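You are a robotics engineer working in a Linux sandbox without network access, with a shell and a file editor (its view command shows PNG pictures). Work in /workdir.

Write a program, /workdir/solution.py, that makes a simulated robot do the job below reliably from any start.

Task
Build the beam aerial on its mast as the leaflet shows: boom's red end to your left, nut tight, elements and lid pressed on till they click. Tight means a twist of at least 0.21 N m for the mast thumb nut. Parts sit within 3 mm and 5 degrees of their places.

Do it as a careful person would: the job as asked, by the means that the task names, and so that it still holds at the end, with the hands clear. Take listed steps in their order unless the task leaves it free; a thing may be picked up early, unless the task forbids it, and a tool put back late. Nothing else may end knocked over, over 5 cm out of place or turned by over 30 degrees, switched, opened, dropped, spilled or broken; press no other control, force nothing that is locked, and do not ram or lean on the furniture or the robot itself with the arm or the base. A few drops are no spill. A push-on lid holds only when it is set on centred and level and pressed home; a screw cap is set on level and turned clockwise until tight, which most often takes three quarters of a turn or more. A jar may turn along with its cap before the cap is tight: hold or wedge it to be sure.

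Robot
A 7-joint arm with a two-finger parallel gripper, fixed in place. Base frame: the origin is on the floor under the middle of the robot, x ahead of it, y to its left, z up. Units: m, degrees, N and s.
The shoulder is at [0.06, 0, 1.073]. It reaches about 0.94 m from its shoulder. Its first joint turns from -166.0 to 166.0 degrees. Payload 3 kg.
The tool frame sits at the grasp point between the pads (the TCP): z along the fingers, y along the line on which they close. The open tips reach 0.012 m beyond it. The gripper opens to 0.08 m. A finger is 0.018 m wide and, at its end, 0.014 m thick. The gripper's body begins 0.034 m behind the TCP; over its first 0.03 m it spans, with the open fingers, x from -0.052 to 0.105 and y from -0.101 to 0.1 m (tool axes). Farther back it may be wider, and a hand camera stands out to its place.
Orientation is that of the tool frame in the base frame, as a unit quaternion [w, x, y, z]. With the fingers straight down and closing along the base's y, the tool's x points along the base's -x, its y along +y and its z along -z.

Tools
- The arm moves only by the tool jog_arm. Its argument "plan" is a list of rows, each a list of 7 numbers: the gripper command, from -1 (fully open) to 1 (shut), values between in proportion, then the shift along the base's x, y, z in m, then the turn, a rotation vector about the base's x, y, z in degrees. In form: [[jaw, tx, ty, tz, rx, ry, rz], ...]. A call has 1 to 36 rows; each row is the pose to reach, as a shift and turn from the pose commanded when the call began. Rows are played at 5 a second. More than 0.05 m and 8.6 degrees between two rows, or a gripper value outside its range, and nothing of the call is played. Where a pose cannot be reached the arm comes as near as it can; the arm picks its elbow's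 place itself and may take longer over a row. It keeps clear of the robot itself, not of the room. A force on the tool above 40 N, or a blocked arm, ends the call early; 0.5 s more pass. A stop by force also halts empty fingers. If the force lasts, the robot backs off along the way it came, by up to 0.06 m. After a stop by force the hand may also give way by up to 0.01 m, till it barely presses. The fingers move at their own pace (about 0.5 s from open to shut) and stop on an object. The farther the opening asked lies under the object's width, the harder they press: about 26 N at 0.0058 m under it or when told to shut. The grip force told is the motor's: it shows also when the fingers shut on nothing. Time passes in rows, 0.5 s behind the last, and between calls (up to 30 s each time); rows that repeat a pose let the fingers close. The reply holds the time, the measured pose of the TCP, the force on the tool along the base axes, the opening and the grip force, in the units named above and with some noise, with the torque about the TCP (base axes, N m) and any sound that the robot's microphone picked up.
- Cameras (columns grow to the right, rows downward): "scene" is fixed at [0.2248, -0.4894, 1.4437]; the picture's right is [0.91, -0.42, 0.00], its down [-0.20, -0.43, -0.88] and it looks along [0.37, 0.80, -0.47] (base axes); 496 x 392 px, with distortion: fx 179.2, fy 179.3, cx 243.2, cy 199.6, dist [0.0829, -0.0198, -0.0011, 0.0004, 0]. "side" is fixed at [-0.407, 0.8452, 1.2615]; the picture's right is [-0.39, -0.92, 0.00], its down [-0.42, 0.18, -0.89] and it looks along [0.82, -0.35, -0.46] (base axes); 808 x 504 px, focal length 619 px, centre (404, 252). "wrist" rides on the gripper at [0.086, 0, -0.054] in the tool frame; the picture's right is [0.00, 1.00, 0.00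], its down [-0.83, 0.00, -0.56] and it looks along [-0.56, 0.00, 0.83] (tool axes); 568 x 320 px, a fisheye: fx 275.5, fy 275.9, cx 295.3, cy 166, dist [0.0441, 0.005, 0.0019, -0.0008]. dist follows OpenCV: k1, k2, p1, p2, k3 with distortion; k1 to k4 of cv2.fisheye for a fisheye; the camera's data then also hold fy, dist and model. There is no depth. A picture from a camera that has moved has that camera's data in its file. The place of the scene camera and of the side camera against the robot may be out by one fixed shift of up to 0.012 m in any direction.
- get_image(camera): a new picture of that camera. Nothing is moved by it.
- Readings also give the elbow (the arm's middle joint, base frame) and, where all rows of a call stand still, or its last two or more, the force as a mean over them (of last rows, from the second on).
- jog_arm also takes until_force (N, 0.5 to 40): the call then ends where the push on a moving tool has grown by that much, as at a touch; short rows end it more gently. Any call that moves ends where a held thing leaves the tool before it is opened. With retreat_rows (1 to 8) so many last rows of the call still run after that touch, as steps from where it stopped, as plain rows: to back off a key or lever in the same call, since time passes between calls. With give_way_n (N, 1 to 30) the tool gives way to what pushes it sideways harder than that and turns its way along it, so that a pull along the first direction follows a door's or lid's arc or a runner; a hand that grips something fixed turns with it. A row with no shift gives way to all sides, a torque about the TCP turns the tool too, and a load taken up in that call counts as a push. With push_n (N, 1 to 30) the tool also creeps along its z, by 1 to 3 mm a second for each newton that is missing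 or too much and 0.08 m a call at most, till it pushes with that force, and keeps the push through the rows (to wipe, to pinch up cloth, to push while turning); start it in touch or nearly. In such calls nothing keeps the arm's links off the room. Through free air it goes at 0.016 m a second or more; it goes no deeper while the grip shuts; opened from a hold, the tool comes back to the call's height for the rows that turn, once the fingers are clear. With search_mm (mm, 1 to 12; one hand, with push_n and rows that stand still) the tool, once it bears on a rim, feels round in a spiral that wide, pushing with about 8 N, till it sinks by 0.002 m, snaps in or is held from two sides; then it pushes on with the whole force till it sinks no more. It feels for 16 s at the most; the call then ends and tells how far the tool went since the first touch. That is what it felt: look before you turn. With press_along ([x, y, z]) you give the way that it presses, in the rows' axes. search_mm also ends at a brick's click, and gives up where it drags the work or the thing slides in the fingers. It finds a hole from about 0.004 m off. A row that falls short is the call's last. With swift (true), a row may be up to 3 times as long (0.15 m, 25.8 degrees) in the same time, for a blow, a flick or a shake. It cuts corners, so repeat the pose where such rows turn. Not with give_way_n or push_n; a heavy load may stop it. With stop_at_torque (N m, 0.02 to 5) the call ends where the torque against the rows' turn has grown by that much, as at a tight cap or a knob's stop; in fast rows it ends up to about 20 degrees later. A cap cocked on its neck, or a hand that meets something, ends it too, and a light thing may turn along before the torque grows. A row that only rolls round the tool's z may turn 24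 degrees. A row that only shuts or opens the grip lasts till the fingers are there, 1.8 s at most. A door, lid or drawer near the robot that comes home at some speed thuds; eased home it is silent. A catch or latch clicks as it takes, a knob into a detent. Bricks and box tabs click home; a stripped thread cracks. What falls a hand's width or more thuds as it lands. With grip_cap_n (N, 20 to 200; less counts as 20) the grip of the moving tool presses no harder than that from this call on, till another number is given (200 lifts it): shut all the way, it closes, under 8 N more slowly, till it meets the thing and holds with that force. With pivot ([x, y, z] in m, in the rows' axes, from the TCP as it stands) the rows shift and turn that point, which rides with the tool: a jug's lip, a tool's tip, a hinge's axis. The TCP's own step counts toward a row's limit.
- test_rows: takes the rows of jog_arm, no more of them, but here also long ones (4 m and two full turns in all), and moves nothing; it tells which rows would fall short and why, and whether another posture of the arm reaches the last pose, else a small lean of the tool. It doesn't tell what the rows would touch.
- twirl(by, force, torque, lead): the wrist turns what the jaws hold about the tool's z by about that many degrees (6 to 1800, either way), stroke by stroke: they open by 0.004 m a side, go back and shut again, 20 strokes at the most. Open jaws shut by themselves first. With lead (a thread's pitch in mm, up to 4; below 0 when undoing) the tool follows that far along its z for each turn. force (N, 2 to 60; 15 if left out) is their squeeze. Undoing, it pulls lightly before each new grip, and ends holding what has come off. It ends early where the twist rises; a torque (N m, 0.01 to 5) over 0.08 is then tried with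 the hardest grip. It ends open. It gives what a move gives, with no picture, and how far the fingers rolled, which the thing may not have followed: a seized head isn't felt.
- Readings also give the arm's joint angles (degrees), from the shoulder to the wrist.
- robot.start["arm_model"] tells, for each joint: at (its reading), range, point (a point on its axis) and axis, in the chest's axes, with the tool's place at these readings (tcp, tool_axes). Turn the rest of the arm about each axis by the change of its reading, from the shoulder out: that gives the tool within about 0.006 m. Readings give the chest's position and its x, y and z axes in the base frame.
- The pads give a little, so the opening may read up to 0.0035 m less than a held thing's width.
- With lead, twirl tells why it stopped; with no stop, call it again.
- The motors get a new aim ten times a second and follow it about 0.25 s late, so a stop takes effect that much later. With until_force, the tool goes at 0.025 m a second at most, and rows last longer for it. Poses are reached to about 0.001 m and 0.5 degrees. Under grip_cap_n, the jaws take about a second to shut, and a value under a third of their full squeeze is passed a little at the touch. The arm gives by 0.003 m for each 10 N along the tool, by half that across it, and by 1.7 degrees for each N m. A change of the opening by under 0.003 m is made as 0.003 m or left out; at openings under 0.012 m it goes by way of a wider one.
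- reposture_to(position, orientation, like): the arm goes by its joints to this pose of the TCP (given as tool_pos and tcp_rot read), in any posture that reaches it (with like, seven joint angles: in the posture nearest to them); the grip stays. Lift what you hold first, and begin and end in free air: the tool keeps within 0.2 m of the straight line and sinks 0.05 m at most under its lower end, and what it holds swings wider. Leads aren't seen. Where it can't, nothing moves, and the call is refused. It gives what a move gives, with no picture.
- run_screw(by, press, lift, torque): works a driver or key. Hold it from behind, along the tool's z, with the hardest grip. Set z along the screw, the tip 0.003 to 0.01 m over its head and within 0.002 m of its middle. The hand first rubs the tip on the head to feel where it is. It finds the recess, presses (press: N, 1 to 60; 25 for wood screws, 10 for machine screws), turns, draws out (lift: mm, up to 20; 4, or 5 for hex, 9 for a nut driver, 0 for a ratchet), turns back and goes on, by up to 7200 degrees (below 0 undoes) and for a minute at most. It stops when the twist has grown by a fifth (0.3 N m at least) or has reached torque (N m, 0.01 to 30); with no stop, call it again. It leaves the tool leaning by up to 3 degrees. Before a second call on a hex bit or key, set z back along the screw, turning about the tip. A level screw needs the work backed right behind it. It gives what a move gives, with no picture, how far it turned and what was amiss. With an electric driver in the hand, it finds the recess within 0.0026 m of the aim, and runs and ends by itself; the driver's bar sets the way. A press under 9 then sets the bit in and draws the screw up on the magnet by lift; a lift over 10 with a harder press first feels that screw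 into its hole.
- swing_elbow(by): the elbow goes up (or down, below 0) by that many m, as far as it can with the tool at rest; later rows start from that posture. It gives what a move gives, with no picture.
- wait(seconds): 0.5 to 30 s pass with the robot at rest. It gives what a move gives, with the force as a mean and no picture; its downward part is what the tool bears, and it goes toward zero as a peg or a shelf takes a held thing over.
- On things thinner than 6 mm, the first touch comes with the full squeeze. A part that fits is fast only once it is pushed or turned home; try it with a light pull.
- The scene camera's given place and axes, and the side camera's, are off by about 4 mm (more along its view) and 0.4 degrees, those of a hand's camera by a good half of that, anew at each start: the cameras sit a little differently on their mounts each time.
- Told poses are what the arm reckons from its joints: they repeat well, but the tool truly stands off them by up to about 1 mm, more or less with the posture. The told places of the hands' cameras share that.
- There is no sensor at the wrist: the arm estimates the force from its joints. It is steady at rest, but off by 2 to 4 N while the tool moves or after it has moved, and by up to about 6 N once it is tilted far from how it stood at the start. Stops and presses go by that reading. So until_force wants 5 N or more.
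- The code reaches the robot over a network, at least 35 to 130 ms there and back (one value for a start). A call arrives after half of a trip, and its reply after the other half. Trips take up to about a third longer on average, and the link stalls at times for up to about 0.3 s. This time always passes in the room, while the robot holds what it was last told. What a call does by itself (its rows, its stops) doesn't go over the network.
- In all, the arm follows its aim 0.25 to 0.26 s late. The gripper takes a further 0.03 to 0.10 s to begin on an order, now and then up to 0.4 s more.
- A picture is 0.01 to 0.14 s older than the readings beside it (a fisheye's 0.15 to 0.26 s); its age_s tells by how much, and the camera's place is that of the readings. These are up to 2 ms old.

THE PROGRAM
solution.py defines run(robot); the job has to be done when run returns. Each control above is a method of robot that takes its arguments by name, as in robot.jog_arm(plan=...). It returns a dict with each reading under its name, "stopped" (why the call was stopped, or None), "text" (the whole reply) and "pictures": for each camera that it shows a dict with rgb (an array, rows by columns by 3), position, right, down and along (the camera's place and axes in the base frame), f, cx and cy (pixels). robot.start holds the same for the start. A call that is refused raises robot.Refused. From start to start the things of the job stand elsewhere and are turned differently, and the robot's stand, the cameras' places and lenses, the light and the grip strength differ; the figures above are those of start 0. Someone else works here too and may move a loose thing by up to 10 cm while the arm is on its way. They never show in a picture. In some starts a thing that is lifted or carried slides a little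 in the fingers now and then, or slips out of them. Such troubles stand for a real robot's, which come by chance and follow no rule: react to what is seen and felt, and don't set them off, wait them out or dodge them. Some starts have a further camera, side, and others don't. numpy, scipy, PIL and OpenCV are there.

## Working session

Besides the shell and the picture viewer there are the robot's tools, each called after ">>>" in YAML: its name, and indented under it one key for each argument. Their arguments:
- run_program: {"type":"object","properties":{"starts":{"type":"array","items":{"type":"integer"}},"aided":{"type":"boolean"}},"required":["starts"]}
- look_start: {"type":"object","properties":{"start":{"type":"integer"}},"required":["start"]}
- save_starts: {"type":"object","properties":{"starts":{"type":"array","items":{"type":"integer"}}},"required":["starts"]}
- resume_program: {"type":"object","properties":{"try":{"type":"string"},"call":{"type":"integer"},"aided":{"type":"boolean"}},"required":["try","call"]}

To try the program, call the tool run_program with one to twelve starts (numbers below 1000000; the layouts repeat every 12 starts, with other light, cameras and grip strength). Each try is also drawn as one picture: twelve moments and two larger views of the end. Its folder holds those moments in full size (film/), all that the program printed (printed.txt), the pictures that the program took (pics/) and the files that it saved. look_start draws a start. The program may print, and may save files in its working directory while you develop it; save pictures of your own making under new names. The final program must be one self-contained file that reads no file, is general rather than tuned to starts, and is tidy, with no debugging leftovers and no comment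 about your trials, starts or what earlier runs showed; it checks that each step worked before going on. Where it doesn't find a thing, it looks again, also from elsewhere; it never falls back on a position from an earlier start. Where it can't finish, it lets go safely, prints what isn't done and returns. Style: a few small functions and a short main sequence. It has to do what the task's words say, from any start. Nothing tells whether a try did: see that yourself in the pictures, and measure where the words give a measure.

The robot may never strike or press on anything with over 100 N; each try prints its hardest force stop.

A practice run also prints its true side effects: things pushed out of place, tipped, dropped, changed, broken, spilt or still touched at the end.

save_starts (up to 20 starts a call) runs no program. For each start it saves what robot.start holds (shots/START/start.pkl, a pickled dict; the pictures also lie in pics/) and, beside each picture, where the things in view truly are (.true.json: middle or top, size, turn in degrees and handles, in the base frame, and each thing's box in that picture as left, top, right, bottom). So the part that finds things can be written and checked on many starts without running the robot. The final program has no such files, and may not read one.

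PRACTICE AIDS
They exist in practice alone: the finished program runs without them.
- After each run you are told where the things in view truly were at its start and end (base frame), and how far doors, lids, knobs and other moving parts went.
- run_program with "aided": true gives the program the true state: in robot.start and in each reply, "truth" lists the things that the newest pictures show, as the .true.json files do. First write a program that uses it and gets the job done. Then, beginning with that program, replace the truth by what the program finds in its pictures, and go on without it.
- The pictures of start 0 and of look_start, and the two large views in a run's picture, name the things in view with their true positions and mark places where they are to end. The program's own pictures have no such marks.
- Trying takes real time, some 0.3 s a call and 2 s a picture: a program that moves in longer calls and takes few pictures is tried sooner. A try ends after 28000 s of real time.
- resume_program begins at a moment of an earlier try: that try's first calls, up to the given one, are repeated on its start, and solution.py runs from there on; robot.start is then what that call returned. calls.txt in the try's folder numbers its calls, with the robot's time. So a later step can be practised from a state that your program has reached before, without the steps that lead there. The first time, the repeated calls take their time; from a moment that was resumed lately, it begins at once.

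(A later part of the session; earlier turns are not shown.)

```bash
cd /workdir && cat src/00*.py src/10_geometry.py src/20_pictures.py src/30_models.py
```

```text
"""Build the beam aerial on its mast: boom, thumb nut, eight elements, dipole lid.

Every thing is a small model of boxes and cylinders. The models are fitted to the
edges in the hand camera's pictures, and the same models serve to plan grips and
moves that keep clear of everything else.
"""
import collections
import contextlib
import functools
import itertools
from dataclasses import dataclass

import cv2
import numpy as np
from scipy import ndimage
from scipy.spatial import cKDTree
from scipy.spatial.transform import Rotation

MM = 0.001
TABLE = 0.74
UP = np.array([0.0, 0.0, 1.0])


class Trouble(Exception):
    """A step did not go as planned."""


# ---------------------------------------------------------------- poses

def pose(place=(0, 0, 0), axes=np.eye(3)):
    result = np.eye(4)
    result[:3, :3], result[:3, 3] = axes, place
    return result


def shift(x=0.0, y=0.0, z=0.0):
    return pose((x, y, z))


def turn(axis, degrees):
    i, j = {'x': (1, 2), 'y': (2, 0), 'z': (0, 1)}[axis]
    result = np.eye(4)
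    result[i, i] = result[j, j] = np.cos(np.radians(degrees))
    result[j, i] = np.sin(np.radians(degrees))
    result[i, j] = -result[j, i]
    return result


def inverse(frame):
    return pose(-frame[:3, 3] @ frame[:3, :3], frame[:3, :3].T)


def apply(frame, points):
    return np.asarray(points) @ frame[:3, :3].T + frame[:3, 3]


def twist(step):
    """The pose for a shift and a rotation vector (radians)."""
    return pose(step[:3], Rotation.from_rotvec(step[3:]).as_matrix())


def unit(vectors):
    return vectors / (np.linalg.norm(vectors, axis=-1, keepdims=True) + 1e-12)


def wrap(degrees):
    return (degrees + 180) % 360 - 180


def heading(vector):
    return np.degrees(np.arctan2(vector[1], vector[0]))


def gap(a, b):
    """Distance (m) and angle (degrees) between two poses."""
    cosine = (np.trace(a[:3, :3].T @ b[:3, :3]) - 1) / 2
    return np.linalg.norm(a[:3, 3] - b[:3, 3]), np.degrees(np.arccos(np.clip(cosine, -1, 1)))


# ---------------------------------------------------------------- shapes

@dataclass
class Solid:
    """A box, or a cylinder along its own z. Unless drawn, its edges are not looked for."""
    is_round: bool
    frame: np.ndarray
    half: np.ndarray
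    paint: str
    drawn: bool = True


def box(x, y, z, paint, frame=np.eye(4), drawn=True):
    """A box from its extents in mm; a single number stands for plus and minus that much."""
    ends = np.array([(-e, e) if np.isscalar(e) else sorted(e) for e in (x, y, z)]) * MM
    return Solid(False, frame @ pose(ends.mean(1)), (ends[:, 1] - ends[:, 0]) / 2, paint, drawn)


def bar(start, end, radius, paint, drawn=True):
    """A cylinder between two points, in mm."""
    start, end = np.array(start) * MM, np.array(end) * MM
    z = unit(end - start)
    x = unit(np.cross(z, np.eye(3)[np.argmin(abs(z))]))
    half = np.array([radius * MM, radius * MM, np.linalg.norm(end - start) / 2])
    return Solid(True, pose((start + end) / 2, np.array([x, np.cross(z, x), z]).T), half, paint, drawn)


def post(radius, low, high, paint, x=0, y=0, drawn=True):
    return bar((x, y, low), (x, y, high), radius, paint, drawn)


def spread(half, step):
    """Evenly spaced numbers within plus and minus half, ends included."""
    return np.linspace(-half, half, int(np.ceil(2 * half / step)) + 1)


def scattered(points, count):
    """So many of the points, as far apart as they can be."""
    chosen, distances = [0], np.inf
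    while len(chosen) < count:
        distances = np.minimum(distances, np.linalg.norm(points - points[chosen[-1]], axis=1))
        chosen.append(distances.argmax())
    return points[chosen]


class Shape:
    def __init__(self, solids, step=2 * MM):
        self.solids, self.step = solids, step
        self.is_round = np.array([s.is_round for s in solids])
        self.axes = np.array([s.frame[:3, :3] for s in solids])
        self.centres = np.array([s.frame[:3, 3] for s in solids])
        self.half = np.array([s.half for s in solids])
        self.patches = [apply(s.frame, self._skin(s, 2 * step)) for s in solids]
        self.skin = np.vstack(self.patches)
        self.middle, self.extent = (self.skin.min(0) + self.skin.max(0)) / 2, np.ptp(self.skin, axis=0) / 2
        self.radius = np.linalg.norm(self.skin - self.middle, axis=1).max()
        edges = [(apply(s.frame, at), *(v @ s.frame[:3, :3].T for v in vectors), np.full(len(at), i))
                 for i, s in enumerate(solids) if s.drawn for at, *vectors in self._edges(s, step)]
        self.edges = [np.concatenate(column) for column in zip(*edges)]

    @staticmethod
    def _skin(solid, step):
        """Points on the surface."""
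        x, y, z = (spread(h, step) for h in solid.half)
        grid = np.stack(np.meshgrid(x, y, z), -1).reshape(-1, 3)
        grid = grid[(abs(grid) > solid.half - 1e-9).any(1)]
        if solid.is_round:
            grid[:, :2] = unit(grid[:, :2]) * abs(grid[:, :2]).max(1, keepdims=True)
        return grid

    @staticmethod
    def _edges(solid, step):
        """Points on the sharp edges, with the edge's direction and the normals of its two faces."""
        eye = np.eye(3)
        if solid.is_round:
            angles = np.linspace(0, 2 * np.pi, max(8, int(2 * np.pi * solid.half[0] / step)), endpoint=False)
            out = np.stack([np.cos(angles), np.sin(angles), 0 * angles], 1)
            for side in (-1, 1):
                cap = 0 * out + side * eye[2]
                yield out * solid.half[0] + cap * solid.half[2], np.cross(eye[2], out), cap, out
            return
        for k, a, b in itertools.product(range(3), (-1, 1), (-1, 1)):
            along = spread(solid.half[k], step)
            along = (along[1:, None] + along[:-1, None]) / 2 * eye[k]
            first, second = 0 * along + a * eye[k - 1], 0 * along + b * eye[k - 2]
            yield along + (first + second) * solid.half, 0 * along + eye[k], first, second

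    def local(self, points):
        return np.matmul(points[None] - self.centres[:, None], self.axes)

    def distance(self, points):
        """Signed distance of each point from the shape."""
        local = self.local(points)
        local[self.is_round, :, 0] = np.hypot(local[self.is_round, :, 0], local[self.is_round, :, 1])
        local[self.is_round, :, 1] = 0
        over = abs(local) - self.half[:, None]
        return (np.linalg.norm(np.maximum(over, 0), axis=2) + np.minimum(over.max(2), 0)).min(0)

    def nearest(self, points, most=20 * MM):
        """The distance to the nearest of the points, up to so much."""
        return self.distance(points[(abs(points - self.middle) < self.extent + most).all(1)]).min(initial=most)

    def hides(self, eye, points, grow):
        """Whether the shape, grown by that much, stands between the eye and each point."""
        start = self.local(eye[None])
        ray = self.local(points) - start + 1e-12
        half = np.maximum(self.half + grow, 1e-5)[:, None]
        one, other = (-half - start) / ray, (half - start) / ray
        enter, leave = np.minimum(one, other).max(2), np.maximum(one, other).min(2)
        a, b = (ray[..., :2] ** 2).sum(2), (ray[..., :2] * start[..., :2]).sum(2)
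        square = b * b - a * ((start[..., :2] ** 2).sum(2) - half[..., 0] ** 2)
        root = np.sqrt(np.maximum(square, 0))
        enter = np.where(self.is_round[:, None], np.maximum(enter, (-b - root) / a), enter)
        leave = np.where(self.is_round[:, None], np.minimum(leave, (-b + root) / a), leave)
        return (np.maximum(enter, 0) < np.minimum(leave, 1)).any(0)

    def outline(self, eye):
        """The edges seen from the eye: points, directions, outward normals, solids, and whether each is a crease."""
        at, along, first, second, owner = self.edges
        faces = [((eye - at) * normal).sum(1) > 0 for normal in (first, second)]
        rows = [(at, along, first + second, owner, faces[0] & faces[1], faces[0] | faces[1])]
        for i in np.flatnonzero([s.is_round and s.drawn for s in self.solids]):
            radius, _, half = self.half[i]
            seen_from = (eye - self.centres[i]) @ self.axes[i]
            reach = np.hypot(*seen_from[:2])
            z = spread(half, self.step)
            z = (z[1:, None] + z[:-1, None]) / 2 * self.axes[i][:, 2]
            for side in (-1, 1) if reach > radius else ():
                angle = np.arctan2(seen_from[1], seen_from[0]) + side * np.arccos(radius / reach)
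                out = self.axes[i] @ (np.cos(angle), np.sin(angle), 0)
                rows.append((self.centres[i] + z + radius * out, 0 * z + self.axes[i][:, 2], 0 * z + out,
                             np.full(len(z), i), np.zeros(len(z), bool), np.ones(len(z), bool)))
        *columns, facing = (np.concatenate(column) for column in zip(*rows))
        columns = [column[facing] for column in columns]
        free = ~self.hides(eye, columns[0] + 0.1 * MM * columns[2], -0.02 * MM)
        return [column[free] for column in columns]


# ---------------------------------------------------------------- pictures

# Each colour as log(red/green), log(blue/green) and the mean logarithm, then how far each of them may stray.
PAINTS = {'black': (-0.07, 0.0, 3.6, 0.12, 0.15, 0.75), 'metal': (-0.04, -0.01, 5.3, 0.09, 0.1, 0.75),
          'paper': (-0.03, -0.06, 5.2, 0.07, 0.07, 0.7), 'white': (-0.06, -0.04, 5.2, 0.08, 0.09, 0.75),
          'grey': (-0.11, 0.04, 4.8, 0.07, 0.08, 0.6), 'red': (0.9, -0.1, 4.3, 0.42, 0.25, 1.3),
          'orange': (0.49, -0.68, 4.3, 0.18, 0.35, 1.3), 'yellow': (0.08, -1.2, 4.5, 0.14, 0.42, 1.3),
          'green': (-0.67, -0.58, 4.1, 0.34, 0.22, 1.3), 'blue': (-0.44, 0.6, 4.4, 0.26, 0.2, 1.3),
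          'purple': (0.3, 0.6, 4.4, 0.16, 0.34, 1.3), 'brass': (0.09, -0.62, 4.7, 0.14, 0.27, 1.0),
          'green mat': (-0.41, -0.15, 4.8, 0.13, 0.11, 0.9), 'tan mat': (0.04, -0.21, 4.9, 0.11, 0.1, 0.9),
          'blue mat': (-0.38, 0.27, 4.8, 0.13, 0.13, 0.9)}
MATS = {'green mat': -0.53, 'tan mat': 0.0, 'blue mat': 0.53}
MAT_WIDTH, BENCH_FRONT = 0.53, -0.31


def likeness(tones, paint):
    """From 0 to 1, how much these tones look like the paint."""
    colour, stray = np.array(PAINTS[paint], np.float32).reshape(2, 3)
    return 1 / (1 + (((tones - colour) / stray) ** 2).sum(-1) ** 3)


class View:
    """One picture with its camera; a hand camera's comes with its mount and with the fingers that stand in it."""

    def __init__(self, picture, mount=np.eye(4), cast=0.0, blockers=()):
        self.told = pose(picture['position'], np.array([picture[k] for k in ('right', 'down', 'along')]).T)
        self.frame, self.blockers, self.likes = self.told @ mount, blockers, {}
        self.focal = np.array([picture['f'], picture.get('fy', picture['f'])])
        self.centre = np.array([picture['cx'], picture['cy']])
        self.is_fisheye = picture.get('model') == 'fisheye'
        self.bend = np.array(picture.get('dist', (0, 0)))[:4 if self.is_fisheye else 2]
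        self.rgb = picture['rgb'].astype(np.float32)
        logs = np.log(cv2.GaussianBlur(self.rgb, (0, 0), 0.7) + 8)
        self.tones = np.dstack([logs[..., 0] - logs[..., 1], logs[..., 2] - logs[..., 1], logs.mean(2)]) - np.float32(cast)
        pixels = np.dstack(np.meshgrid(*map(np.arange, self.rgb.shape[1::-1])))
        self.open = self.inside(pixels, 2).astype(np.float32) * (1 - self.cover(blockers, 15))

    @property
    def eye(self):
        return self.frame[:3, 3]

    def edges(self):
        """For each of eight slants, how clear an edge runs that way at each pixel."""
        dx, dy = (cv2.Sobel(self.rgb, -1, *order) / (self.rgb.mean(2, keepdims=True) + 40) for order in ((1, 0), (0, 1)))
        steps = (np.linalg.norm(dy * np.cos(a) - dx * np.sin(a), axis=2) for a in np.arange(8) * np.pi / 8)
        return [cv2.GaussianBlur(np.float32(step - 0.2).clip(0, 1), (0, 0), 1.2) for step in steps]

    def project(self, points):
        local = (points - self.eye) @ self.frame[:3, :3]
        aside = np.linalg.norm(local[..., :2], axis=-1, keepdims=True) + 1e-12
        angle = np.arctan2(aside, local[..., 2:])
        radius = angle if self.is_fisheye else np.tan(np.minimum(angle, 1.1))
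        bent = radius * (1 + sum(k * radius ** (2 * i + 2) for i, k in enumerate(self.bend)))
        return local[..., :2] / aside * bent * self.focal + self.centre

    def inside(self, pixels, border=6):
        size = np.array(self.rgb.shape[1::-1])
        in_circle = np.linalg.norm(pixels - self.centre, axis=-1) < 1.1 * self.focal[0]
        return ((pixels >= border) & (pixels < size - border)).all(-1) & (in_circle | (not self.is_fisheye))

    def like(self, paint):
        if paint not in self.likes:
            self.likes[paint] = likeness(self.tones, paint)
        return self.likes[paint]

    def cover(self, items, margin):
        """1 where these shapes stand in the picture, widened by the margin (pixels); else 0."""
        mask = np.zeros(self.rgb.shape[:2], np.uint8)
        for shape, frame in items:
            for patch in shape.patches:
                cv2.fillConvexPoly(mask, cv2.convexHull(self.project(apply(frame, patch)).round().astype(np.int32)), 1)
        return cv2.dilate(mask, np.ones((2 * margin + 1,) * 2, np.uint8))


def sample(image, pixels):
    """The image's values at a table of pixels (rows by columns by 2)."""
    return cv2.remap(image, pixels.astype(np.float32), None, cv2.INTER_LINEAR, borderMode=cv2.BORDER_REPLICATE)


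def grid(xs, ys, z):
    x, y = np.meshgrid(xs, ys)
    return np.stack([x, y, 0 * x + z], -1)


def locate_bench(views):
    """The bench's frame from its three mats: x to the right, y to the back, origin amid the tan mat.

    Also tells how clearly the worst of the three showed, from 0 to 1.
    """
    cell, count = 0.01, 261
    span = (np.arange(count) - count // 2) * cell
    points = grid(span, span, TABLE)
    maps, weights = 0.0, 1e-3
    for view in views:
        pixels = view.project(points)
        tones = sample(view.tones, pixels)
        weight = view.inside(pixels)[..., None] * view.focal[0] / 200 / ((points - view.eye) ** 2).sum(2, keepdims=True)
        like = np.dstack([np.exp(-((tones[..., :2] - PAINTS[mat][:2]) ** 2).sum(2) / 0.03) for mat in MATS])
        maps, weights = maps + weight * like * (tones[..., 2:] > 4.4), weights + weight
    maps = (maps / weights).astype(np.float32)
    best = (-np.inf,)
    for yaw in range(-180, 180, 2):
        level = grid(span, span, 0)
        turned = sample(maps, apply(turn('z', yaw), level)[..., :2] / cell + count // 2)
        strips = cv2.blur(turned, (round(MAT_WIDTH / cell), 25))

        def strip(mat, x, y):
            return np.roll(strips[..., mat], (-round(y / cell), -round(x / cell)), (0, 1))

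        own = [strip(i, x, BENCH_FRONT + 0.125) for i, x in enumerate(MATS.values())]
        beyond = [strip(i, x, BENCH_FRONT - 0.125) for i, x in enumerate(MATS.values())]
        score = sum(own) + own[1] - sum(beyond)
        spot = np.unravel_index(score.argmax(), score.shape)
        if score[spot] > best[0]:
            best = score[spot], turn('z', yaw) @ shift(*level[spot][:2], TABLE), min(o[spot] for o in own)
    return best[1:]


# ---------------------------------------------------------------- models (mm)

SIDES = (-1, 1)


def legs(length, paint):
    return [box(length, (s * 7.9, s * 12.3), (0, 11.2), paint) for s in SIDES]


def element_shape(paint, length):
    """A saddle that straddles the boom (which runs along x), with its rod and its peg."""
    rod = bar((0, -length / 2, 18.8), (0, length / 2, 18.8), 1.8, 'brass')
    return Shape([box(9.8, 12.3, (11.2, 24.4), paint), *legs(9.8, paint), rod, post(2.2, 3, 11.3, None, drawn=False)])


def dipole_shape():
    bend = [(9 * np.cos(a), 48.7 + 9 * np.sin(a)) for a in np.linspace(0, np.pi, 5)]
    solids = [box(15.8, 18.9, (11.2, 24.9), 'black'), box(13, 16.1, (24.9, 31.4), 'black'), *legs(15.8, 'black')]
    for s in SIDES:
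        solids += [post(1.9, 31.4, 33.6, None, y=8 * s), bar((9 * s, -48.7, 18.7), (9 * s, 48.7, 18.7), 1.8, 'brass')]
        solids += [bar((a[0], s * a[1], 18.7), (b[0], s * b[1], 18.7), 1.8, 'brass', drawn=False)
                   for a, b in zip(bend, bend[1:])]
    return Shape(solids)


def mast_shape():
    walls = [box(16, (s * 8.5, s * 13), (59.3, 71), 'black') for s in SIDES]
    return Shape([post(36, 0, 5.2, 'black'), post(9.8, 5.2, 51, None), box(16, 13, (51, 59.3), 'black'),
                  *walls, post(2.7, 59.3, 85.8, None)])


@functools.cache
def finger_shape(face):
    """In the tool frame, with the pads that many mm from the middle."""
    pads = [box(9, (s * face, s * (face + 14)), (-8, 12), None) for s in SIDES]
    return Shape(pads + [box(10, (s * (face + 3), s * (face + out)), span, None)
                         for s in SIDES for out, span in ((19, (-14, -7)), (26, (-34, -14)))], step=10 * MM)


def fingers(opening):
    return finger_shape(round(opening / 2 / MM, 1))


PALM = Shape([box(24, 102, (-46, -34), None), box(32, 102, (-130, -46), None), box((-52, -29), 17, (-84, -44), None),
              box((0, 70), (-95, 0), (-155, -110), None), post(48, -270, -105, None),
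              box(15, 14, 12, None, shift(0.0915, 0, -0.066) @ turn('y', -34)), bar((85, 0, -72), (30, 0, -93), 8, None)],
             step=15 * MM)
HOLES = {'white': -178, 'black': -132, 'red': -86, 'orange': -42, 'yellow': 42, 'green': 88, 'blue': 134, 'purple': 180}
ROD_LENGTHS = {'white': 124, 'red': 106, 'orange': 103, 'yellow': 100, 'green': 97, 'blue': 94, 'purple': 91}


def boom_shape():
    """x runs from the red end through the hole for the mast's stud."""
    holes = [post(3.3 if x == 0 else 2.6, -0.01, 14.71, None, x=x) for x in (0, *HOLES.values())]
    return Shape([box((-194, 194.3), 7.6, (0, 14.7), 'metal'), box((-203.8, -194), 7.7, (0, 14.7), 'red'), *holes])


def nut_shape():
    return Shape([post(13.6, 3.7, 13.7, 'black'), post(7.8, 0, 3.7, 'black'), post(3.3, -0.01, 13.71, None)])


def lid_shape():
    return Shape([box(15.8, 18.8, (0, 12.6), 'grey'), box(13.7, 16.7, (-0.01, 1), None)])


def leaflet_shape():
    """The sheet leans back on its stand; seen from the front, the strip behind its foot has the colour of paper."""
    return Shape([box(210, (0, 2), (0, 297), None, turn('x', -28)), box(205, (3, 40), (0, 1), 'paper', drawn=False),
                  box(190, (40, 170), (0, 1), None, drawn=False)], step=5 * MM)


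def colour_probes(shape, rest, count=18):
    """For each paint: points within the resting shape, which must show it, and points beside it, which must not."""
    rng, probes = np.random.default_rng(0), {}
    for paint in dict.fromkeys(s.paint for s in shape.solids if s.paint):
        within = np.vstack([apply(s.frame, rng.uniform(-1, 1, (int(1e5 * np.prod(np.sort(s.half)[1:]) ** 0.75), 3))
                                  * np.maximum(s.half * (0.8 if s.is_round else 1) - 2 * MM, 0))
                            for s in shape.solids if s.paint == paint])
        if paint == 'brass':
            within = within[Shape([s for s in shape.solids if s.paint != paint]).distance(within) > 5 * MM]
        within = apply(rest, rng.permutation(within)[:300])
        beside = np.tile(within, (8, 1)) + rng.normal(0, 16 * MM, (8 * len(within), 3)) * (1, 1, 0)
        beside = beside[abs(shape.distance(apply(inverse(rest), beside)) - 7 * MM) < 3 * MM]
        probes[paint] = scattered(within, count), scattered(beside, count)
    return probes


class Thing:
    """A model, the ways it can lie on the table, its seat on its host, and its pose (None while it is not found)."""

    def __init__(self, name, shape, rolls=(), symmetry=180, host=None, seat=(0, 0, 0), sink=0):
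        self.name, self.shape, self.symmetry = name, shape, symmetry
        self.host, self.offset, self.sink = host, pose(np.array(seat) * MM), sink * MM
        turns = [np.eye(4)] + [turn(*roll) for roll in rolls]
        self.rests = [shift(z=-apply(t, shape.skin)[:, 2].min()) @ t for t in turns]
        self.probes = [colour_probes(shape, rest) for rest in self.rests]
        self.pose, self.is_loose = None, host is not None

    @property
    def seat(self):
        """Where it will be, or is, in the aerial."""
        return self.host.seat @ self.offset if self.is_loose else self.pose

    @property
    def rest(self):
        """The number of the way it lies."""
        return int(np.argmax([rest[2, :3] @ self.pose[2, :3] for rest in self.rests]))


def make_things():
    """All that has a model; the parts stand in the leaflet's order."""
    tumbles = ('y', 90), ('y', 180)
    mast = Thing('mast', mast_shape())
    boom = Thing('boom', boom_shape(), [('x', 90)], 360, mast, (0, 0, 59.7))
    nut = Thing('nut', nut_shape(), tumbles, 0, boom, (0, 0, 15), sink=1)
    elements = {paint: Thing(paint, dipole_shape() if paint == 'black' else element_shape(paint, ROD_LENGTHS[paint]),
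                             tumbles, 180, boom, (x, 0, 4.3), sink=11) for paint, x in HOLES.items()}
    lid = Thing('lid', lid_shape(), [*tumbles, ('x', 90)], 180, elements['black'], (0, 0, 25.5))
    things = mast, Thing('leaflet', leaflet_shape(), symmetry=360), boom, nut, *elements.values(), lid
    return {thing.name: thing for thing in things}cat: 'src/00*.py': No such file or directory
```

```bash
cd /workdir && cat src/40_fit.py src/45_find.py src/50_arm.py
```

```text
# ---------------------------------------------------------------- fitting models to edges

FLAT = np.array([20 * MM, 20 * MM, 1e-6, 1e-6, 1e-6, 0.3])


def seen_outline(view, shape, frame, blockers):
    """The shape's outline in its own frame, as far as the view shows it."""
    outline = shape.outline(apply(inverse(frame), view.eye))
    points = apply(frame, outline[0])
    shown = view.inside(view.project(points))
    for other, where in (*blockers, *view.blockers):
        if shown.any() and not (other is shape):
            back = inverse(where)
            shown[shown] = ~other.hides(apply(back, view.eye), apply(back, points[shown]), 0)
    return [column[shown] for column in outline]


def match_edges(view, frame, outline, reach):
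    """For each outline point: its place, how its pixel follows it, the way to the picture's edge, and a weight."""
    at, along, out, _, crease = outline
    points = apply(frame, at)
    pixels = view.project(points)
    slopes = np.stack([view.project(points + 1e-5 * axis) - pixels for axis in np.eye(3)], 2) / 1e-5
    tangent = unit(np.einsum('nij,nj->ni', slopes, along @ frame[:3, :3].T))
    normal = tangent[:, ::-1] * (1, -1)
    steps = np.arange(-reach - 1.5, reach + 1.6, 0.5)
    line = pixels[:, None] + steps[:, None] * normal[:, None]
    profile = sum(sample(view.rgb, line + k * tangent[:, None]) for k in (-1, 0, 1)) / 3
    contrast = np.linalg.norm(profile[:, 4:] - profile[:, :-4], axis=2) / (profile[:, 2:-2].mean(2) + 40)
    peak, steps = contrast[:, 1:-1], steps[3:-3]
    merit = np.minimum(peak, 0.3 + 0.1 * peak) * (peak >= contrast[:, 2:]) * (peak > contrast[:, :-2])
    best = np.arange(len(at)), (merit * np.exp(-1.4 * (steps / reach) ** 2)).argmax(1)
    light = profile ** 2.2
    rise = np.log(np.linalg.norm(light[:, 4:] - light[:, :-4], axis=2) + 1)
    before, middle, after = (rise[best[0], best[1] + k] for k in range(3))
    fine = np.clip((after - before) / np.maximum(2 * middle - before - after, 0.02) / 4, -0.9, 0.9)
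    weight = np.clip((peak[best] - 0.05) / 0.25, 0, 1) * (merit[best] > 0) * np.where(crease, 0.4, 1)
    return points, np.einsum('ni,nij->nj', normal, slopes), steps[best[1]] + fine, weight


def normal_equations(view, frame, outline, reach):
    """For a step of the thing (about its origin, base axes) and one of the camera (its own axes)."""
    points, slopes, offsets, weights = match_edges(view, frame, outline, reach)
    axes = view.frame[:3, :3]
    rows = np.hstack([slopes, np.cross(points - frame[:3, 3], slopes),
                      -slopes @ axes, -np.cross(points - view.eye, slopes) @ axes, offsets[:, None]])
    return rows.T @ (rows * (weights / (1 + (offsets / (0.35 * reach)) ** 2))[:, None])


def nudged(frame, step):
    return pose(frame[:3, 3] + step[:3], twist(step)[:3, :3] @ frame[:3, :3])


def fit(shape, frame, views, blockers=(), freedom=FLAT, axes=np.eye(3), reach=6):
    """The pose that lays the shape's outline on the pictures' edges; freedom (in those axes) holds it near the given one."""
    total, both = np.zeros(6), np.kron(np.eye(2), axes)
    stiffness = both @ np.diag(4 / np.square(freedom)) @ both.T
    for i, reach in enumerate(np.round(2 * np.geomspace(reach, 1.5, 8)) / 2):
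        now = nudged(frame, total)
        if i % 4 == 0:
            outlines = [(view, seen_outline(view, shape, now, blockers)) for view in views]
        sums = sum((normal_equations(view, now, o, reach) for view, o in outlines if len(o[0])), np.zeros((13, 13)))
        total += np.linalg.solve(sums[:6, :6] + stiffness, sums[:6, 12] - stiffness @ total)
    return nudged(frame, total)


def scan(shape, frame, view, blockers, axes):
    """The two poses nearby that meet most edges: shifted along the first two axes, turned about the third."""
    at, along, *_ = seen_outline(view, shape, frame, blockers)
    if not len(at):
        return []
    points, middle = apply(frame, at), apply(frame, shape.middle)
    tangent = view.project(apply(frame, at + 1e-4 * along)) - view.project(points)
    slants = np.round(np.arctan2(tangent[:, 1], tangent[:, 0]) * 8 / np.pi).astype(int) % 8
    shifts, found = grid(*[spread(12 * MM, 1.5 * MM)] * 2, 0).reshape(-1, 3) @ axes.T, []
    for angle in spread(min(0.2, 12 * MM / shape.radius), 2 * MM / shape.radius):
        turned = pose(middle) @ twist(np.r_[0, 0, 0, angle * axes[:, 2]]) @ pose(-middle)
        pixels = view.project(apply(turned, points) + shifts[:, None])
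        scores = sum(sample(view.edges[slant], pixels[:, slants == slant]).sum(1) for slant in set(slants))
        found.append((scores.max(), pose(shifts[scores.argmax()]) @ turned @ frame))
    return [start for _, start in sorted(found, key=lambda start: -start[0])[:2]]


def calibrate(things, views):
    """The hand camera's true place against the told one, from the same things seen from many places."""
    mount = inverse(views[0].told) @ views[0].frame
    blockers = [(thing.shape, thing.pose) for thing in things]
    outlines = [[seen_outline(view, thing.shape, thing.pose, blockers) for view in views] for thing in things]
    for reach in (5, 4, 3, 3, 2, 2, 1.5, 1.5):
        size = 6 * len(things) + 7
        sums = np.diag(np.r_[np.tile(1 / FLAT ** 2, len(things)), [1e5] * 3, [1e4] * 3, 0])
        for i, thing in enumerate(things):
            own = np.ix_(*[np.r_[6 * i:6 * i + 6, size - 7:size]] * 2)
            for view, outline in zip(views, outlines[i]):
                sums[own] += normal_equations(view, thing.pose, outline, reach) if len(outline[0]) else 0
        *steps, camera = np.linalg.solve(sums[:-1, :-1], sums[:-1, -1]).reshape(-1, 6)
        mount = mount @ twist(camera)
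        for thing, step in zip(things, steps):
            thing.pose = nudged(thing.pose, step)
        for view in views:
            view.frame = view.told @ mount
    return mount


# ---------------------------------------------------------------- finding things

CELL = 3 * MM


def edge_support(shape, frame, views, blockers=()):
    """The share of the outline that lies on edges in the pictures, and how many points of it they show."""
    hits = count = 0.0
    for view in views:
        outline = seen_outline(view, shape, frame, blockers)
        if len(outline[0]):
            _, _, offsets, weights = match_edges(view, frame, outline, 3)
            hits += (weights * np.exp(-offsets ** 2 / 1.5)).sum()
            count += np.where(outline[4], 0.4, 1).sum()
    return hits / max(count, 1), count


class ColourField:
    """How much each cell above a part of the bench looks like a paint, averaged over the views."""

    def __init__(self, views, frame, half_x, half_y):
        self.views, self.frame, self.tones, self.layers = views, frame, {}, {}
        self.xs, self.ys = (CELL * np.arange(-(h // CELL), h // CELL + 1) for h in (half_x, half_y))
        self.pad = 80

    def layer(self, paint, level):
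        if level not in self.tones:
            points = apply(self.frame, grid(self.xs, self.ys, level * CELL))
            self.tones[level] = [view.project(points).astype(np.float32) for view in self.views]
        if (paint, level) not in self.layers:
            weights = [sample(view.open, pixels) for view, pixels in zip(self.views, self.tones[level])]
            likes = [sample(view.like(paint), pixels) for view, pixels in zip(self.views, self.tones[level])]
            mean = (sum(w * like for w, like in zip(weights, likes)) + 0.1) / (sum(weights) + 0.2)
            self.layers[paint, level] = np.pad(mean, self.pad, constant_values=0.5)
        return self.layers[paint, level]

    def mean(self, paint, points):
        """For each cell, the mean over the points, taken as offsets from it."""
        total = np.zeros((len(self.ys), len(self.xs)), np.float32)
        for x, y, level in (points / CELL).round().astype(int):
            total += self.layer(paint, level)[self.pad + y:, self.pad + x:][:len(self.ys), :len(self.xs)]
        return total / len(points)

    def guesses(self, thing, rest, probes):
        """The three most likely poses of the thing lying that way, each with its score."""
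        best = best_yaw = 0.0
        full = thing.symmetry if abs(rest[2, 2]) > 0.9 else 360
        for yaw in np.arange(0, max(full, 1), np.degrees(1.5 * CELL / thing.shape.radius)):
            score, *more = (self.mean(paint, apply(turn('z', yaw), within)) - self.mean(paint, apply(turn('z', yaw), beside))
                            for paint, (within, beside) in probes.items())
            score = score * (0.6 + 0.5 * more[0]) if more else score
            best, best_yaw = np.maximum(best, score), np.where(score > best, yaw, best_yaw)
        for _ in range(3):
            y, x = np.unravel_index(best.argmax(), best.shape)
            yield best[y, x], self.frame @ shift(self.xs[x], self.ys[y]) @ turn('z', best_yaw[y, x]) @ rest
            cv2.circle(best, (int(x), int(y)), 10, 0, -1)


def find(thing, field, others):
    """The thing's best pose in the field, with a merit from 0 to 1."""
    guesses = sorted((g for way in zip(thing.rests, thing.probes) for g in field.guesses(thing, *way)), key=lambda g: -g[0])
    results = []
    for score, frame in guesses:
        if score > max(0.12, 0.55 * guesses[0][0]):
            frame = fit(thing.shape, frame, field.views, others, reach=24 if thing.name == 'leaflet' else 6)
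            middle = apply(frame, thing.shape.middle)
            if all(shape.distance(apply(inverse(where), middle[None]))[0] > 5 * MM for shape, where in others):
                share, count = edge_support(thing.shape, frame, field.views, others)
                share *= np.interp(frame[2, 2], (-1, 0, 1), (0.85, 0.96, 1)) * count / (count + 20)
                results.append((share * min(1, 0.4 + score), (share - 0.4) * count, middle, frame))
    if not results:
        return 0.0, None
    merit, _, place, _ = max(results, key=lambda result: result[0])
    return merit, max((r for r in results if r[0] > 0.8 * merit and np.linalg.norm(r[2] - place) < 0.02), key=lambda r: r[1])[3]


def survey_heights(views, bench, items):
    """Points on all that stands about and has no model: whatever space no view has looked through to a bare mat."""
    step, top = 5 * MM, 0.11
    xs, ys = np.arange(-0.56, 0.56, step), np.arange(BENCH_FRONT - 0.2, 0.45, step)
    floor = grid(xs, ys, 0)
    levels = np.arange(0, top, step)
    free = np.zeros((len(levels), *floor.shape[:2]), bool)
    for view in views:
        pixels = view.project(apply(bench, floor))
        known = sample(view.cover(items, 5).astype(np.float32), pixels) > 0.5
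        bare = sum(sample(view.like(mat), pixels) * (abs(xs - x) < MAT_WIDTH / 2 + 0.04) for mat, x in MATS.items()) > 0.3
        clear = (bare | known | (floor[..., 1] < BENCH_FRONT + 0.03)) & (sample(view.open, pixels) > 0.5)
        clear = cv2.morphologyEx(clear.astype(np.uint8), cv2.MORPH_OPEN, np.ones((3, 3), np.uint8))
        eye = apply(inverse(bench), view.eye)
        for i, z in enumerate(levels[levels < eye[2] - 0.05]):
            through = eye[:2] + (floor[..., :2] - eye[:2]) * eye[2] / (eye[2] - z)
            free[i] |= cv2.remap(clear, ((through - (xs[0], ys[0])) / step).astype(np.float32), None, cv2.INTER_NEAREST) > 0
    solid = ~np.logical_or.accumulate(free) & (floor[..., 1] > BENCH_FRONT + 0.03)
    solid &= cv2.morphologyEx(solid[0].astype(np.uint8), cv2.MORPH_OPEN, np.ones((2, 2), np.uint8)) > 0
    solid = ndimage.binary_dilation(solid & (abs(xs) < 0.5) & (floor[..., 1] < 0.25), np.ones((1, 3, 3)))[1::2, ::2, ::2]
    level, row, column = 2 * np.array(np.nonzero(solid & ~ndimage.binary_erosion(solid)))
    return apply(bench, np.c_[xs[column], ys[row], levels[level] + 2 * step])


# ---------------------------------------------------------------- the arm

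SHOULDER = np.array([0.06, 0.0, 1.073])
UPPER_ARM, FOREARM, FOREARM_DIP = 0.3266, 0.3928, np.radians(12.1)
DOWN = pose(axes=np.diag([-1.0, 1.0, -1.0]))
CAMERA = shift(0.086, 0, -0.054) @ turn('y', -34.2)
STILL = (0,) * 6


def attitude(yaw, tilt):
    """The tool with its camera looking along that heading; a tilt above 0 raises the camera."""
    return turn('z', yaw) @ DOWN @ turn('y', tilt)


def posture(tool):
    """With the elbow up: the wrist's place, the last joint's angle, and the slack (below 0: out of reach)."""
    x, y, z, place = tool[:3].T
    flange = place - 0.2069 * z - SHOULDER
    crank = unit(flange * (1, 1, 0))
    for _ in range(4):
        span = flange - 0.088 * crank
        reach, ahead = np.linalg.norm(span), unit(span * (1, 1, 0))
        corner = np.arccos(min(1, (FOREARM ** 2 + reach ** 2 - UPPER_ARM ** 2) / (2 * FOREARM * reach)))
        pitch = np.arcsin(span[2] / reach) - corner - FOREARM_DIP
        forearm, back = ahead * np.cos(pitch) + UP * np.sin(pitch), UP * np.cos(pitch) - ahead * np.sin(pitch)
        crank = forearm + max(0, 0.2 + back @ z) * back
        crank = unit(crank - (crank @ z) * z)
    roll = wrap(np.degrees(np.arctan2(crank @ y, -crank @ x)) + 45) - 45
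    bend = np.degrees(np.arctan2(-back @ z, forearm @ z))
    sway = np.degrees(np.arcsin(abs(ahead[0] * z[1] - ahead[1] * z[0])))
    slack = min((0.714 - reach) / 0.045, (reach - 0.26) / 0.04, (bend + 8 - 0.3 * sway) / 20, (156 - abs(roll + 45)) / 20)
    return SHOULDER + span, roll, slack


def within_reach(tool):
    """The pose, drawn in towards the shoulder as far as the arm needs."""
    inward = 0.01 * unit((SHOULDER - tool[:3, 3]) * (1, 1, 0))
    return next((p for p in (pose(i * inward) @ tool for i in range(25)) if posture(p)[2] > 0.15), tool)


def between(start, end, step, angle):
    """Poses along a straight move, turning the way round that the last joint can go."""
    (wrist_a, roll_a, _), (wrist_b, roll_b, _) = posture(start), posture(end)
    yaw = wrap(heading(wrist_b - SHOULDER) - heading(wrist_a - SHOULDER)) - (roll_b - roll_a)
    plain = heading(end[:3, 1]) - heading(start[:3, 1])
    yaw += wrap(plain - yaw)
    lean = Rotation.from_matrix((inverse(start) @ turn('z', -yaw) @ end)[:3, :3]).as_rotvec()
    way = end[:3, 3] - start[:3, 3]
    count = int(np.ceil(max(np.linalg.norm(way) / step, (abs(yaw) + np.degrees(np.linalg.norm(lean))) / angle, 1)))
    return [pose(start[:3, 3] + f * way, (turn('z', f * yaw) @ start @ twist([0, 0, 0, *(f * lean)]))[:3, :3])
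            for f in np.arange(1, count + 1) / count]


class Arm:
    """The robot's controls, with the tool's last pose and the opening that the jaws are told."""

    def __init__(self, robot):
        self.robot, self.opening, self.clicks = robot, 0.08, 0
        self.note(robot.start)

    def note(self, reply):
        self.reply, self.stopped = reply, reply.get('stopped')
        self.tool = pose(reply['tool_pos'], Rotation.from_quat(np.roll(reply['tcp_rot'], -1)).as_matrix())
        self.clicks += any(sound in reply.get('heard', '') for sound in ('snap', 'click'))

    def jog(self, *steps, **options):
        jaw = float(np.clip(1 - self.opening / 0.04, -1, 1))
        self.note(self.robot.jog_arm(plan=[[jaw, *map(float, step)] for step in steps], **options))
        if 'left the tool' in (self.stopped or ''):
            raise Trouble('the part slipped out of the fingers')

    def move(self, *goals, step=0.04, **options):
        """Go through these poses in straight lines; tells whether nothing stopped the arm."""
        path = [self.tool]
        for goal in goals:
            path += between(path[-1], goal, step, 7)
        while len(path) > 1:
            count = next((i for i, p in enumerate(path) if i > 36 or gap(p, self.tool)[1] > 150), len(path))
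            self.jog(*((*(p[:3, 3] - self.tool[:3, 3]),
                        *Rotation.from_matrix(p[:3, :3] @ self.tool[:3, :3].T).as_rotvec(degrees=True))
                       for p in path[1:count]), **options)
            if self.stopped:
                return False
            path = path[count - 1:]
        return True

    def set_jaws(self, opening):
        self.opening = opening
        self.jog(STILL, STILL)

    def settle(self):
        self.note(self.robot.wait(seconds=0.5))
```

```bash
cd /workdir && cat src/55_plan.py src/57_moves.py
```

```text
# ---------------------------------------------------------------- grips and room for the hand

PALM_MARGIN = 3 * MM
STANDOFF = 45 * MM
SEAT = -1


@dataclass
class Grip:
    """The tool's pose in the thing's frame, the width between the pads, and the area (mm²) that each pad bears on."""
    tool: np.ndarray
    width: float
    area: float


def lowest(tool, opening):
    """The height of the hand's lowest point; the palm counts with its margin."""
    return min(apply(tool, fingers(opening).skin)[:, 2].min(), apply(tool, PALM.skin)[:, 2].min() - PALM_MARGIN)


@functools.cache
def flanks(thing):
    """For each way to pinch the thing: a frame amid it, the width, and maps of what the pads meet and what juts out."""
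    size = np.r_[thing.shape.half[0, :2], (thing.shape.half[0, 2] + thing.shape.centres[0, 2]) / 2]
    plane = grid(*[np.arange(-29.5, 30) * MM] * 2, 0).reshape(-1, 3)[:, (0, 2, 1)]
    ways = [turn('z', a) for a in range(0, 360, 90 if thing.symmetry else 30)] + [turn('x', a) for a in (-90, 90)]
    found = []
    for way, x in itertools.product(ways, (-30 * MM, 30 * MM) if thing.name == 'boom' else (0,)):
        frame = shift(x, 0, size[2]) @ way @ DOWN
        half = np.linalg.norm(frame[:3, 1] * size)
        inner, outer = (np.array([thing.shape.distance(apply(frame, plane + (0, s * (half + out), 0))) for s in SIDES])
                        for out in (-0.5 * MM, 2.5 * MM))
        if half < 30 * MM:
            found.append((frame, 2 * half, plane[inner.max(0) < 0], plane[outer.min(0) < 0.7 * MM]))
    return found


@functools.cache
def grips(thing, *rests):
    """Grips that keep the hand off the table with the thing in any of these rests, or off its host in its seat."""
    floors = [shift(z=-thing.sink) if rest == SEAT else thing.rests[rest] for rest in rests]
    is_twirled = thing.name == 'nut' and SEAT in rests
    sides = np.arange(-12, 13, 2)[:, None] * MM * (not is_twirled)
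    found = []
    for (frame, width, face, jut), angle in itertools.product(flanks(thing), range(0, 1 if is_twirled else 360, 5)):
        tools = [floor @ frame @ turn('y', angle) for floor in floors]
        if any(abs(tool[2, 1]) > 0.1 or tool[2, 2] > -0.4 for tool in tools):
            continue
        face, jut = (apply(turn('y', -angle), points) for points in (face, jut))
        depths = np.where(abs(jut[:, 0] - sides) < 9.5 * MM, jut[:, 2] - 12.7 * MM, 0).min(1, keepdims=True, initial=0)
        for tool in tools:
            depths = np.minimum(depths, (lowest(tool, width) + sides * tool[2, 0] - 2 * MM) / -tool[2, 2])
        areas = ((abs(face[:, 0] - sides) < 9 * MM) & (abs(face[:, 2] - depths - 2 * MM) < 10 * MM)).sum(1)
        best = np.argmax(areas * (1 - abs(sides[:, 0]) / (60 * MM)))
        tool = frame @ turn('y', angle) @ shift(sides[best, 0], 0, depths[best, 0])
        if areas[best] >= min(50, len(face) / 4) and PALM.nearest(apply(inverse(tool), thing.shape.skin)) > PALM_MARGIN:
            found.append(Grip(tool, width, areas[best]))
    return found


class Scene:
    """What stands about, as points."""

    def __init__(self, items, clutter):
        self.points = np.vstack([clutter, *(apply(frame, shape.skin) for shape, frame in items)])

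    def room(self, tool, opening, load=None):
        """How far hand, wrist and load (a shape and its pose in the tool) stay from everything."""
        wrist, local = posture(tool)[0], apply(inverse(tool), self.points)
        room = min(fingers(opening).nearest(local), PALM.nearest(local) - PALM_MARGIN, wrist[2] - TABLE - 0.08,
                   np.sqrt(((self.points - wrist) ** 2).sum(1).min(initial=1)) - 0.09)
        return min(room, load[0].nearest(apply(inverse(load[1]), local))) if load else room

    def way_out(self, tool, opening, ways, load=None):
        """The first of the ways (lists of shifts) along which the hand gets away and then up; None if there is none."""
        least = min(self.room(tool, opening, load) - 0.5 * MM, 2 * MM)
        for way in ways:
            corners = [np.zeros(3), *way, way[-1] + 0.08 * UP]
            shifts = (s for a, b in zip(corners, corners[1:]) for s in np.linspace(a, b, 2 + int(np.linalg.norm(b - a) / 0.015))[1:])
            if all(posture(p)[2] > 0 and self.room(p, opening, load) >= least for p in (pose(s) @ tool for s in shifts)):
                return way

    def route(self, stations, opening, load):
        """Poses from station to station through free air, as low as is safe."""
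        def eased(tool, height):
            low = min(lowest(tool, opening), apply(tool @ load[1], load[0].skin)[:, 2].min() if load else np.inf)
            return within_reach(shift(z=max(0, TABLE + height - low)) @ tool)

        def room(height):
            return min(self.room(tool, opening, load) for tool in paths[height][1:-1] or stations)

        line = stations[:1] + [tool for leg in zip(stations, stations[1:]) for tool in between(*leg, 0.03, 6.9)]
        paths = {height: [eased(tool, height) for tool in line] for height in (0.05, 0.08, 0.11, 0.14, 0.18, 0.24)}
        path = paths[next((height for height in paths if room(height) > 10 * MM), None) or max(paths, key=room)]
        trace('route', len(path), (path[len(path) // 2][2, 3] - TABLE), min(posture(p)[2] for p in path), min(self.room(tool, opening, load) for tool in path[1:-1] or path))
        return [path[0], *path, path[-1], stations[-1]]


@dataclass
class Stance:
    """The hand at a thing: how wide it opens there, and its ways out, empty and loaded."""
    opening: float
    cost: float
    empty: list
    loaded: list


def stance(scene, thing, frame, grip, least, lifts):
    """The stance at the thing in that pose, with the least room asked for; None if there is none."""
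    tool = frame @ grip.tool
    slack = posture(tool)[2]
    if slack < 0.1 or scene.room(tool, grip.width + 3.6 * MM) < least:
        return None
    room, opening = max((min(play, scene.room(tool, grip.width + 2 * play)), grip.width + 2 * play)
                        for play in (1.8 * MM, 3 * MM, 5 * MM, 7 * MM))
    back, inward = -STANDOFF * tool[:3, 2], 0.07 * unit((SHOULDER - tool[:3, 3]) * (1, 1, 0))
    ways = [[STANDOFF * UP], [back], [2 * back], [0.01 * UP, 0.01 * UP + inward]]
    empty = room >= least and scene.way_out(tool, opening, ways[1:3])
    loaded = empty and (scene.way_out(tool, grip.width, ways, (thing.shape, inverse(grip.tool))) if lifts
                        else scene.way_out(tool, grip.width, ways[:1]))
    if loaded:
        return Stance(opening, 3 * max(0, 0.6 - slack) + 3 * max(0, 1 - room / (5 * MM)), empty, loaded)


def awkwardness(grip, *frames):
    """What speaks against a grip before anything around it is looked at: a lean, a wrist far round, little hold."""
    tools = [frame @ grip.tool for frame in frames]
    return 150 / grip.area + sum(np.arccos(-tool[2, 2].clip(-1, 1)) * 1.5 + abs(posture(tool)[1]) / 400 for tool in tools)


# ---------------------------------------------------------------- choosing the next move

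OPEN_STRIP = -0.2, -0.11


@dataclass
class Move:
    """Take the thing with that grip and bring it to the goal, which is its seat or a place on the table."""
    thing: Thing
    grip: Grip
    goal: np.ndarray
    mounts: bool
    pick: Stance
    place: Stance


class Planner:
    def __init__(self, things, bench, clutter):
        self.things, self.bench, self.clutter = things, bench, clutter
        self.todo = [thing for thing in things.values() if thing.is_loose]

    def scene(self, without=None, seated=(), loose=True):
        """All but one thing; some may be taken as seated already, and the loose ones may be left out."""
        return Scene([(t.shape, t.seat if t in seated else t.pose) for t in self.things.values()
                      if t is not without and (t in seated or t.pose is not None and (loose or not t.is_loose))], self.clutter)

    @staticmethod
    def picker(scene, thing, frame, least):
        """A function that gives the stance for picking the thing up with a grip, and remembers it."""
        known = {}

        def pick(grip):
            if id(grip) not in known:
                known[id(grip)] = stance(scene, thing, frame, grip, least, True)
            return known[id(grip)]
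        return pick

    @staticmethod
    def transfer(scene, thing, start, pick, choices, goals, least):
        """The best move of the thing to one of the goals; None if there is none."""
        best, best_cost = None, np.inf
        options = ((awkwardness(grip, start, goal), grip, goal) for grip in choices for goal in goals)
        for cost, grip, goal in sorted(options, key=lambda option: option[0]):
            place = cost < best_cost and pick(grip) and cost + pick(grip).cost < best_cost \
                and stance(scene, thing, goal, grip, least, False)
            if place and cost + pick(grip).cost + place.cost < best_cost:
                best, best_cost = Move(thing, grip, goal, False, pick(grip), place), cost + pick(grip).cost + place.cost
        return best

    def mounting(self, scene, thing, start, least):
        seats = [thing.seat @ turn('z', yaw) for yaw in range(0, 360, thing.symmetry or 60)]
        choices = [grip for grip in grips(thing, 0, SEAT) if grip.area > 150 or thing.name == 'nut']
        move = self.transfer(scene, thing, start, self.picker(scene, thing, start, least), choices, seats, 0.3 * MM)
        if move:
            move.mounts = True
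        return move

    def spots(self, scene, thing, rest):
        """Poses on the table for the thing in that rest, the roomiest and handiest first."""
        tree, found = cKDTree(scene.points[:, :2]), []
        places = grid(np.arange(-0.3, 0.34, 0.015), np.arange(-0.27, 0, 0.015), 0).reshape(-1, 3)
        merit = -6 * np.linalg.norm(places[:, :2] - places[:, :2].clip((-0.2, OPEN_STRIP[0]), (0.24, OPEN_STRIP[1])), axis=1)
        places = apply(self.bench, places)
        far = np.linalg.norm((places - SHOULDER)[:, :2], axis=1)
        merit -= np.linalg.norm(places - thing.pose[:3, 3], axis=1) + 8 * np.maximum(abs(far - 0.55) - 0.12, 0)
        for yaw in range(0, 360, 30):
            lying = pose(axes=self.bench[:3, :3]) @ turn('z', yaw) @ thing.rests[rest]
            footprint = places[:, None] + scattered(apply(lying, thing.shape.skin) * (1, 1, 0), 16)
            room = tree.query(footprint[..., :2], distance_upper_bound=0.04)[0].min(1).clip(0, 0.04)
            scores = np.where((room > 8 * MM) & (apply(inverse(self.bench), footprint)[..., 1].min(1) > BENCH_FRONT),
                              merit + room / 0.04, -np.inf)
            while scores.max() > -np.inf:
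                i = scores.argmax()
                found.append((scores[i], pose(places[i]) @ lying))
                scores[np.linalg.norm(places - places[i], axis=1) < 0.04] = -np.inf
        return [frame for _, frame in sorted(found, key=lambda spot: -spot[0])]

    def regrip(self, thing, least):
        """A move to a place on the table that suits the thing better: rolled towards upright if it can be."""
        def righter(rest):
            return 1 if rest == 2 else 0

        now, then = self.scene(thing), self.scene(thing, self.todo[:self.todo.index(thing)])
        both = Scene([], np.vstack([now.points, then.points]))
        pick = self.picker(now, thing, thing.pose, least)
        for rest in dict.fromkeys((righter(thing.rest), thing.rest)):
            choices = [grip for grip in grips(thing, thing.rest, rest) if pick(grip)]
            for goal in self.spots(both, thing, rest)[:150] if choices else ():
                move = self.transfer(now, thing, thing.pose, pick, choices, [goal], 3 * MM)
                if move and (any(map(self.picker(then, thing, goal, 4 * MM), grips(thing, rest, righter(rest)))) if rest
                             else self.mounting(then, thing, goal, 4 * MM)):
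                    return move

    def is_handy(self, scene, thing):
        """Whether the thing can be picked up with ease."""
        pick = self.picker(scene, thing, thing.pose, 4 * MM)
        return any(pick(grip) and pick(grip).cost < 0.8 for grip in grips(thing, thing.rest)
                   if grip.area > 70 and (thing.pose @ grip.tool)[2, 2] < -0.85)

    def next_move(self):
        """Clear away a later part that the next one would shut in, else mount the next, else bring that nearer."""
        thing, *later = self.todo
        if thing.pose is None:
            raise Trouble(f'the {thing.name} part was not found')
        after = self.scene(seated=[thing], loose=False) if later else None
        shut_in = [other for other in later if other.pose is not None and not self.is_handy(after, other)]
        for other, least in itertools.product(shut_in, (3 * MM, 0.5 * MM)):
            if move := self.regrip(other, least):
                return move
        for least in (3 * MM, 0.5 * MM):
            if move := (thing.rest == 0 and self.mounting(self.scene(thing), thing, thing.pose, least)
                        or self.regrip(thing, least)):
                return move
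        near = [other for other in later if other.pose is not None and gap(other.pose, thing.pose)[0] < 0.13]
        for other in sorted(near, key=lambda other: gap(other.pose, thing.pose)[0]):
            if move := self.regrip(other, 0.5 * MM):
                return move
        raise Trouble(f'the hand cannot get at the {thing.name} part')
```

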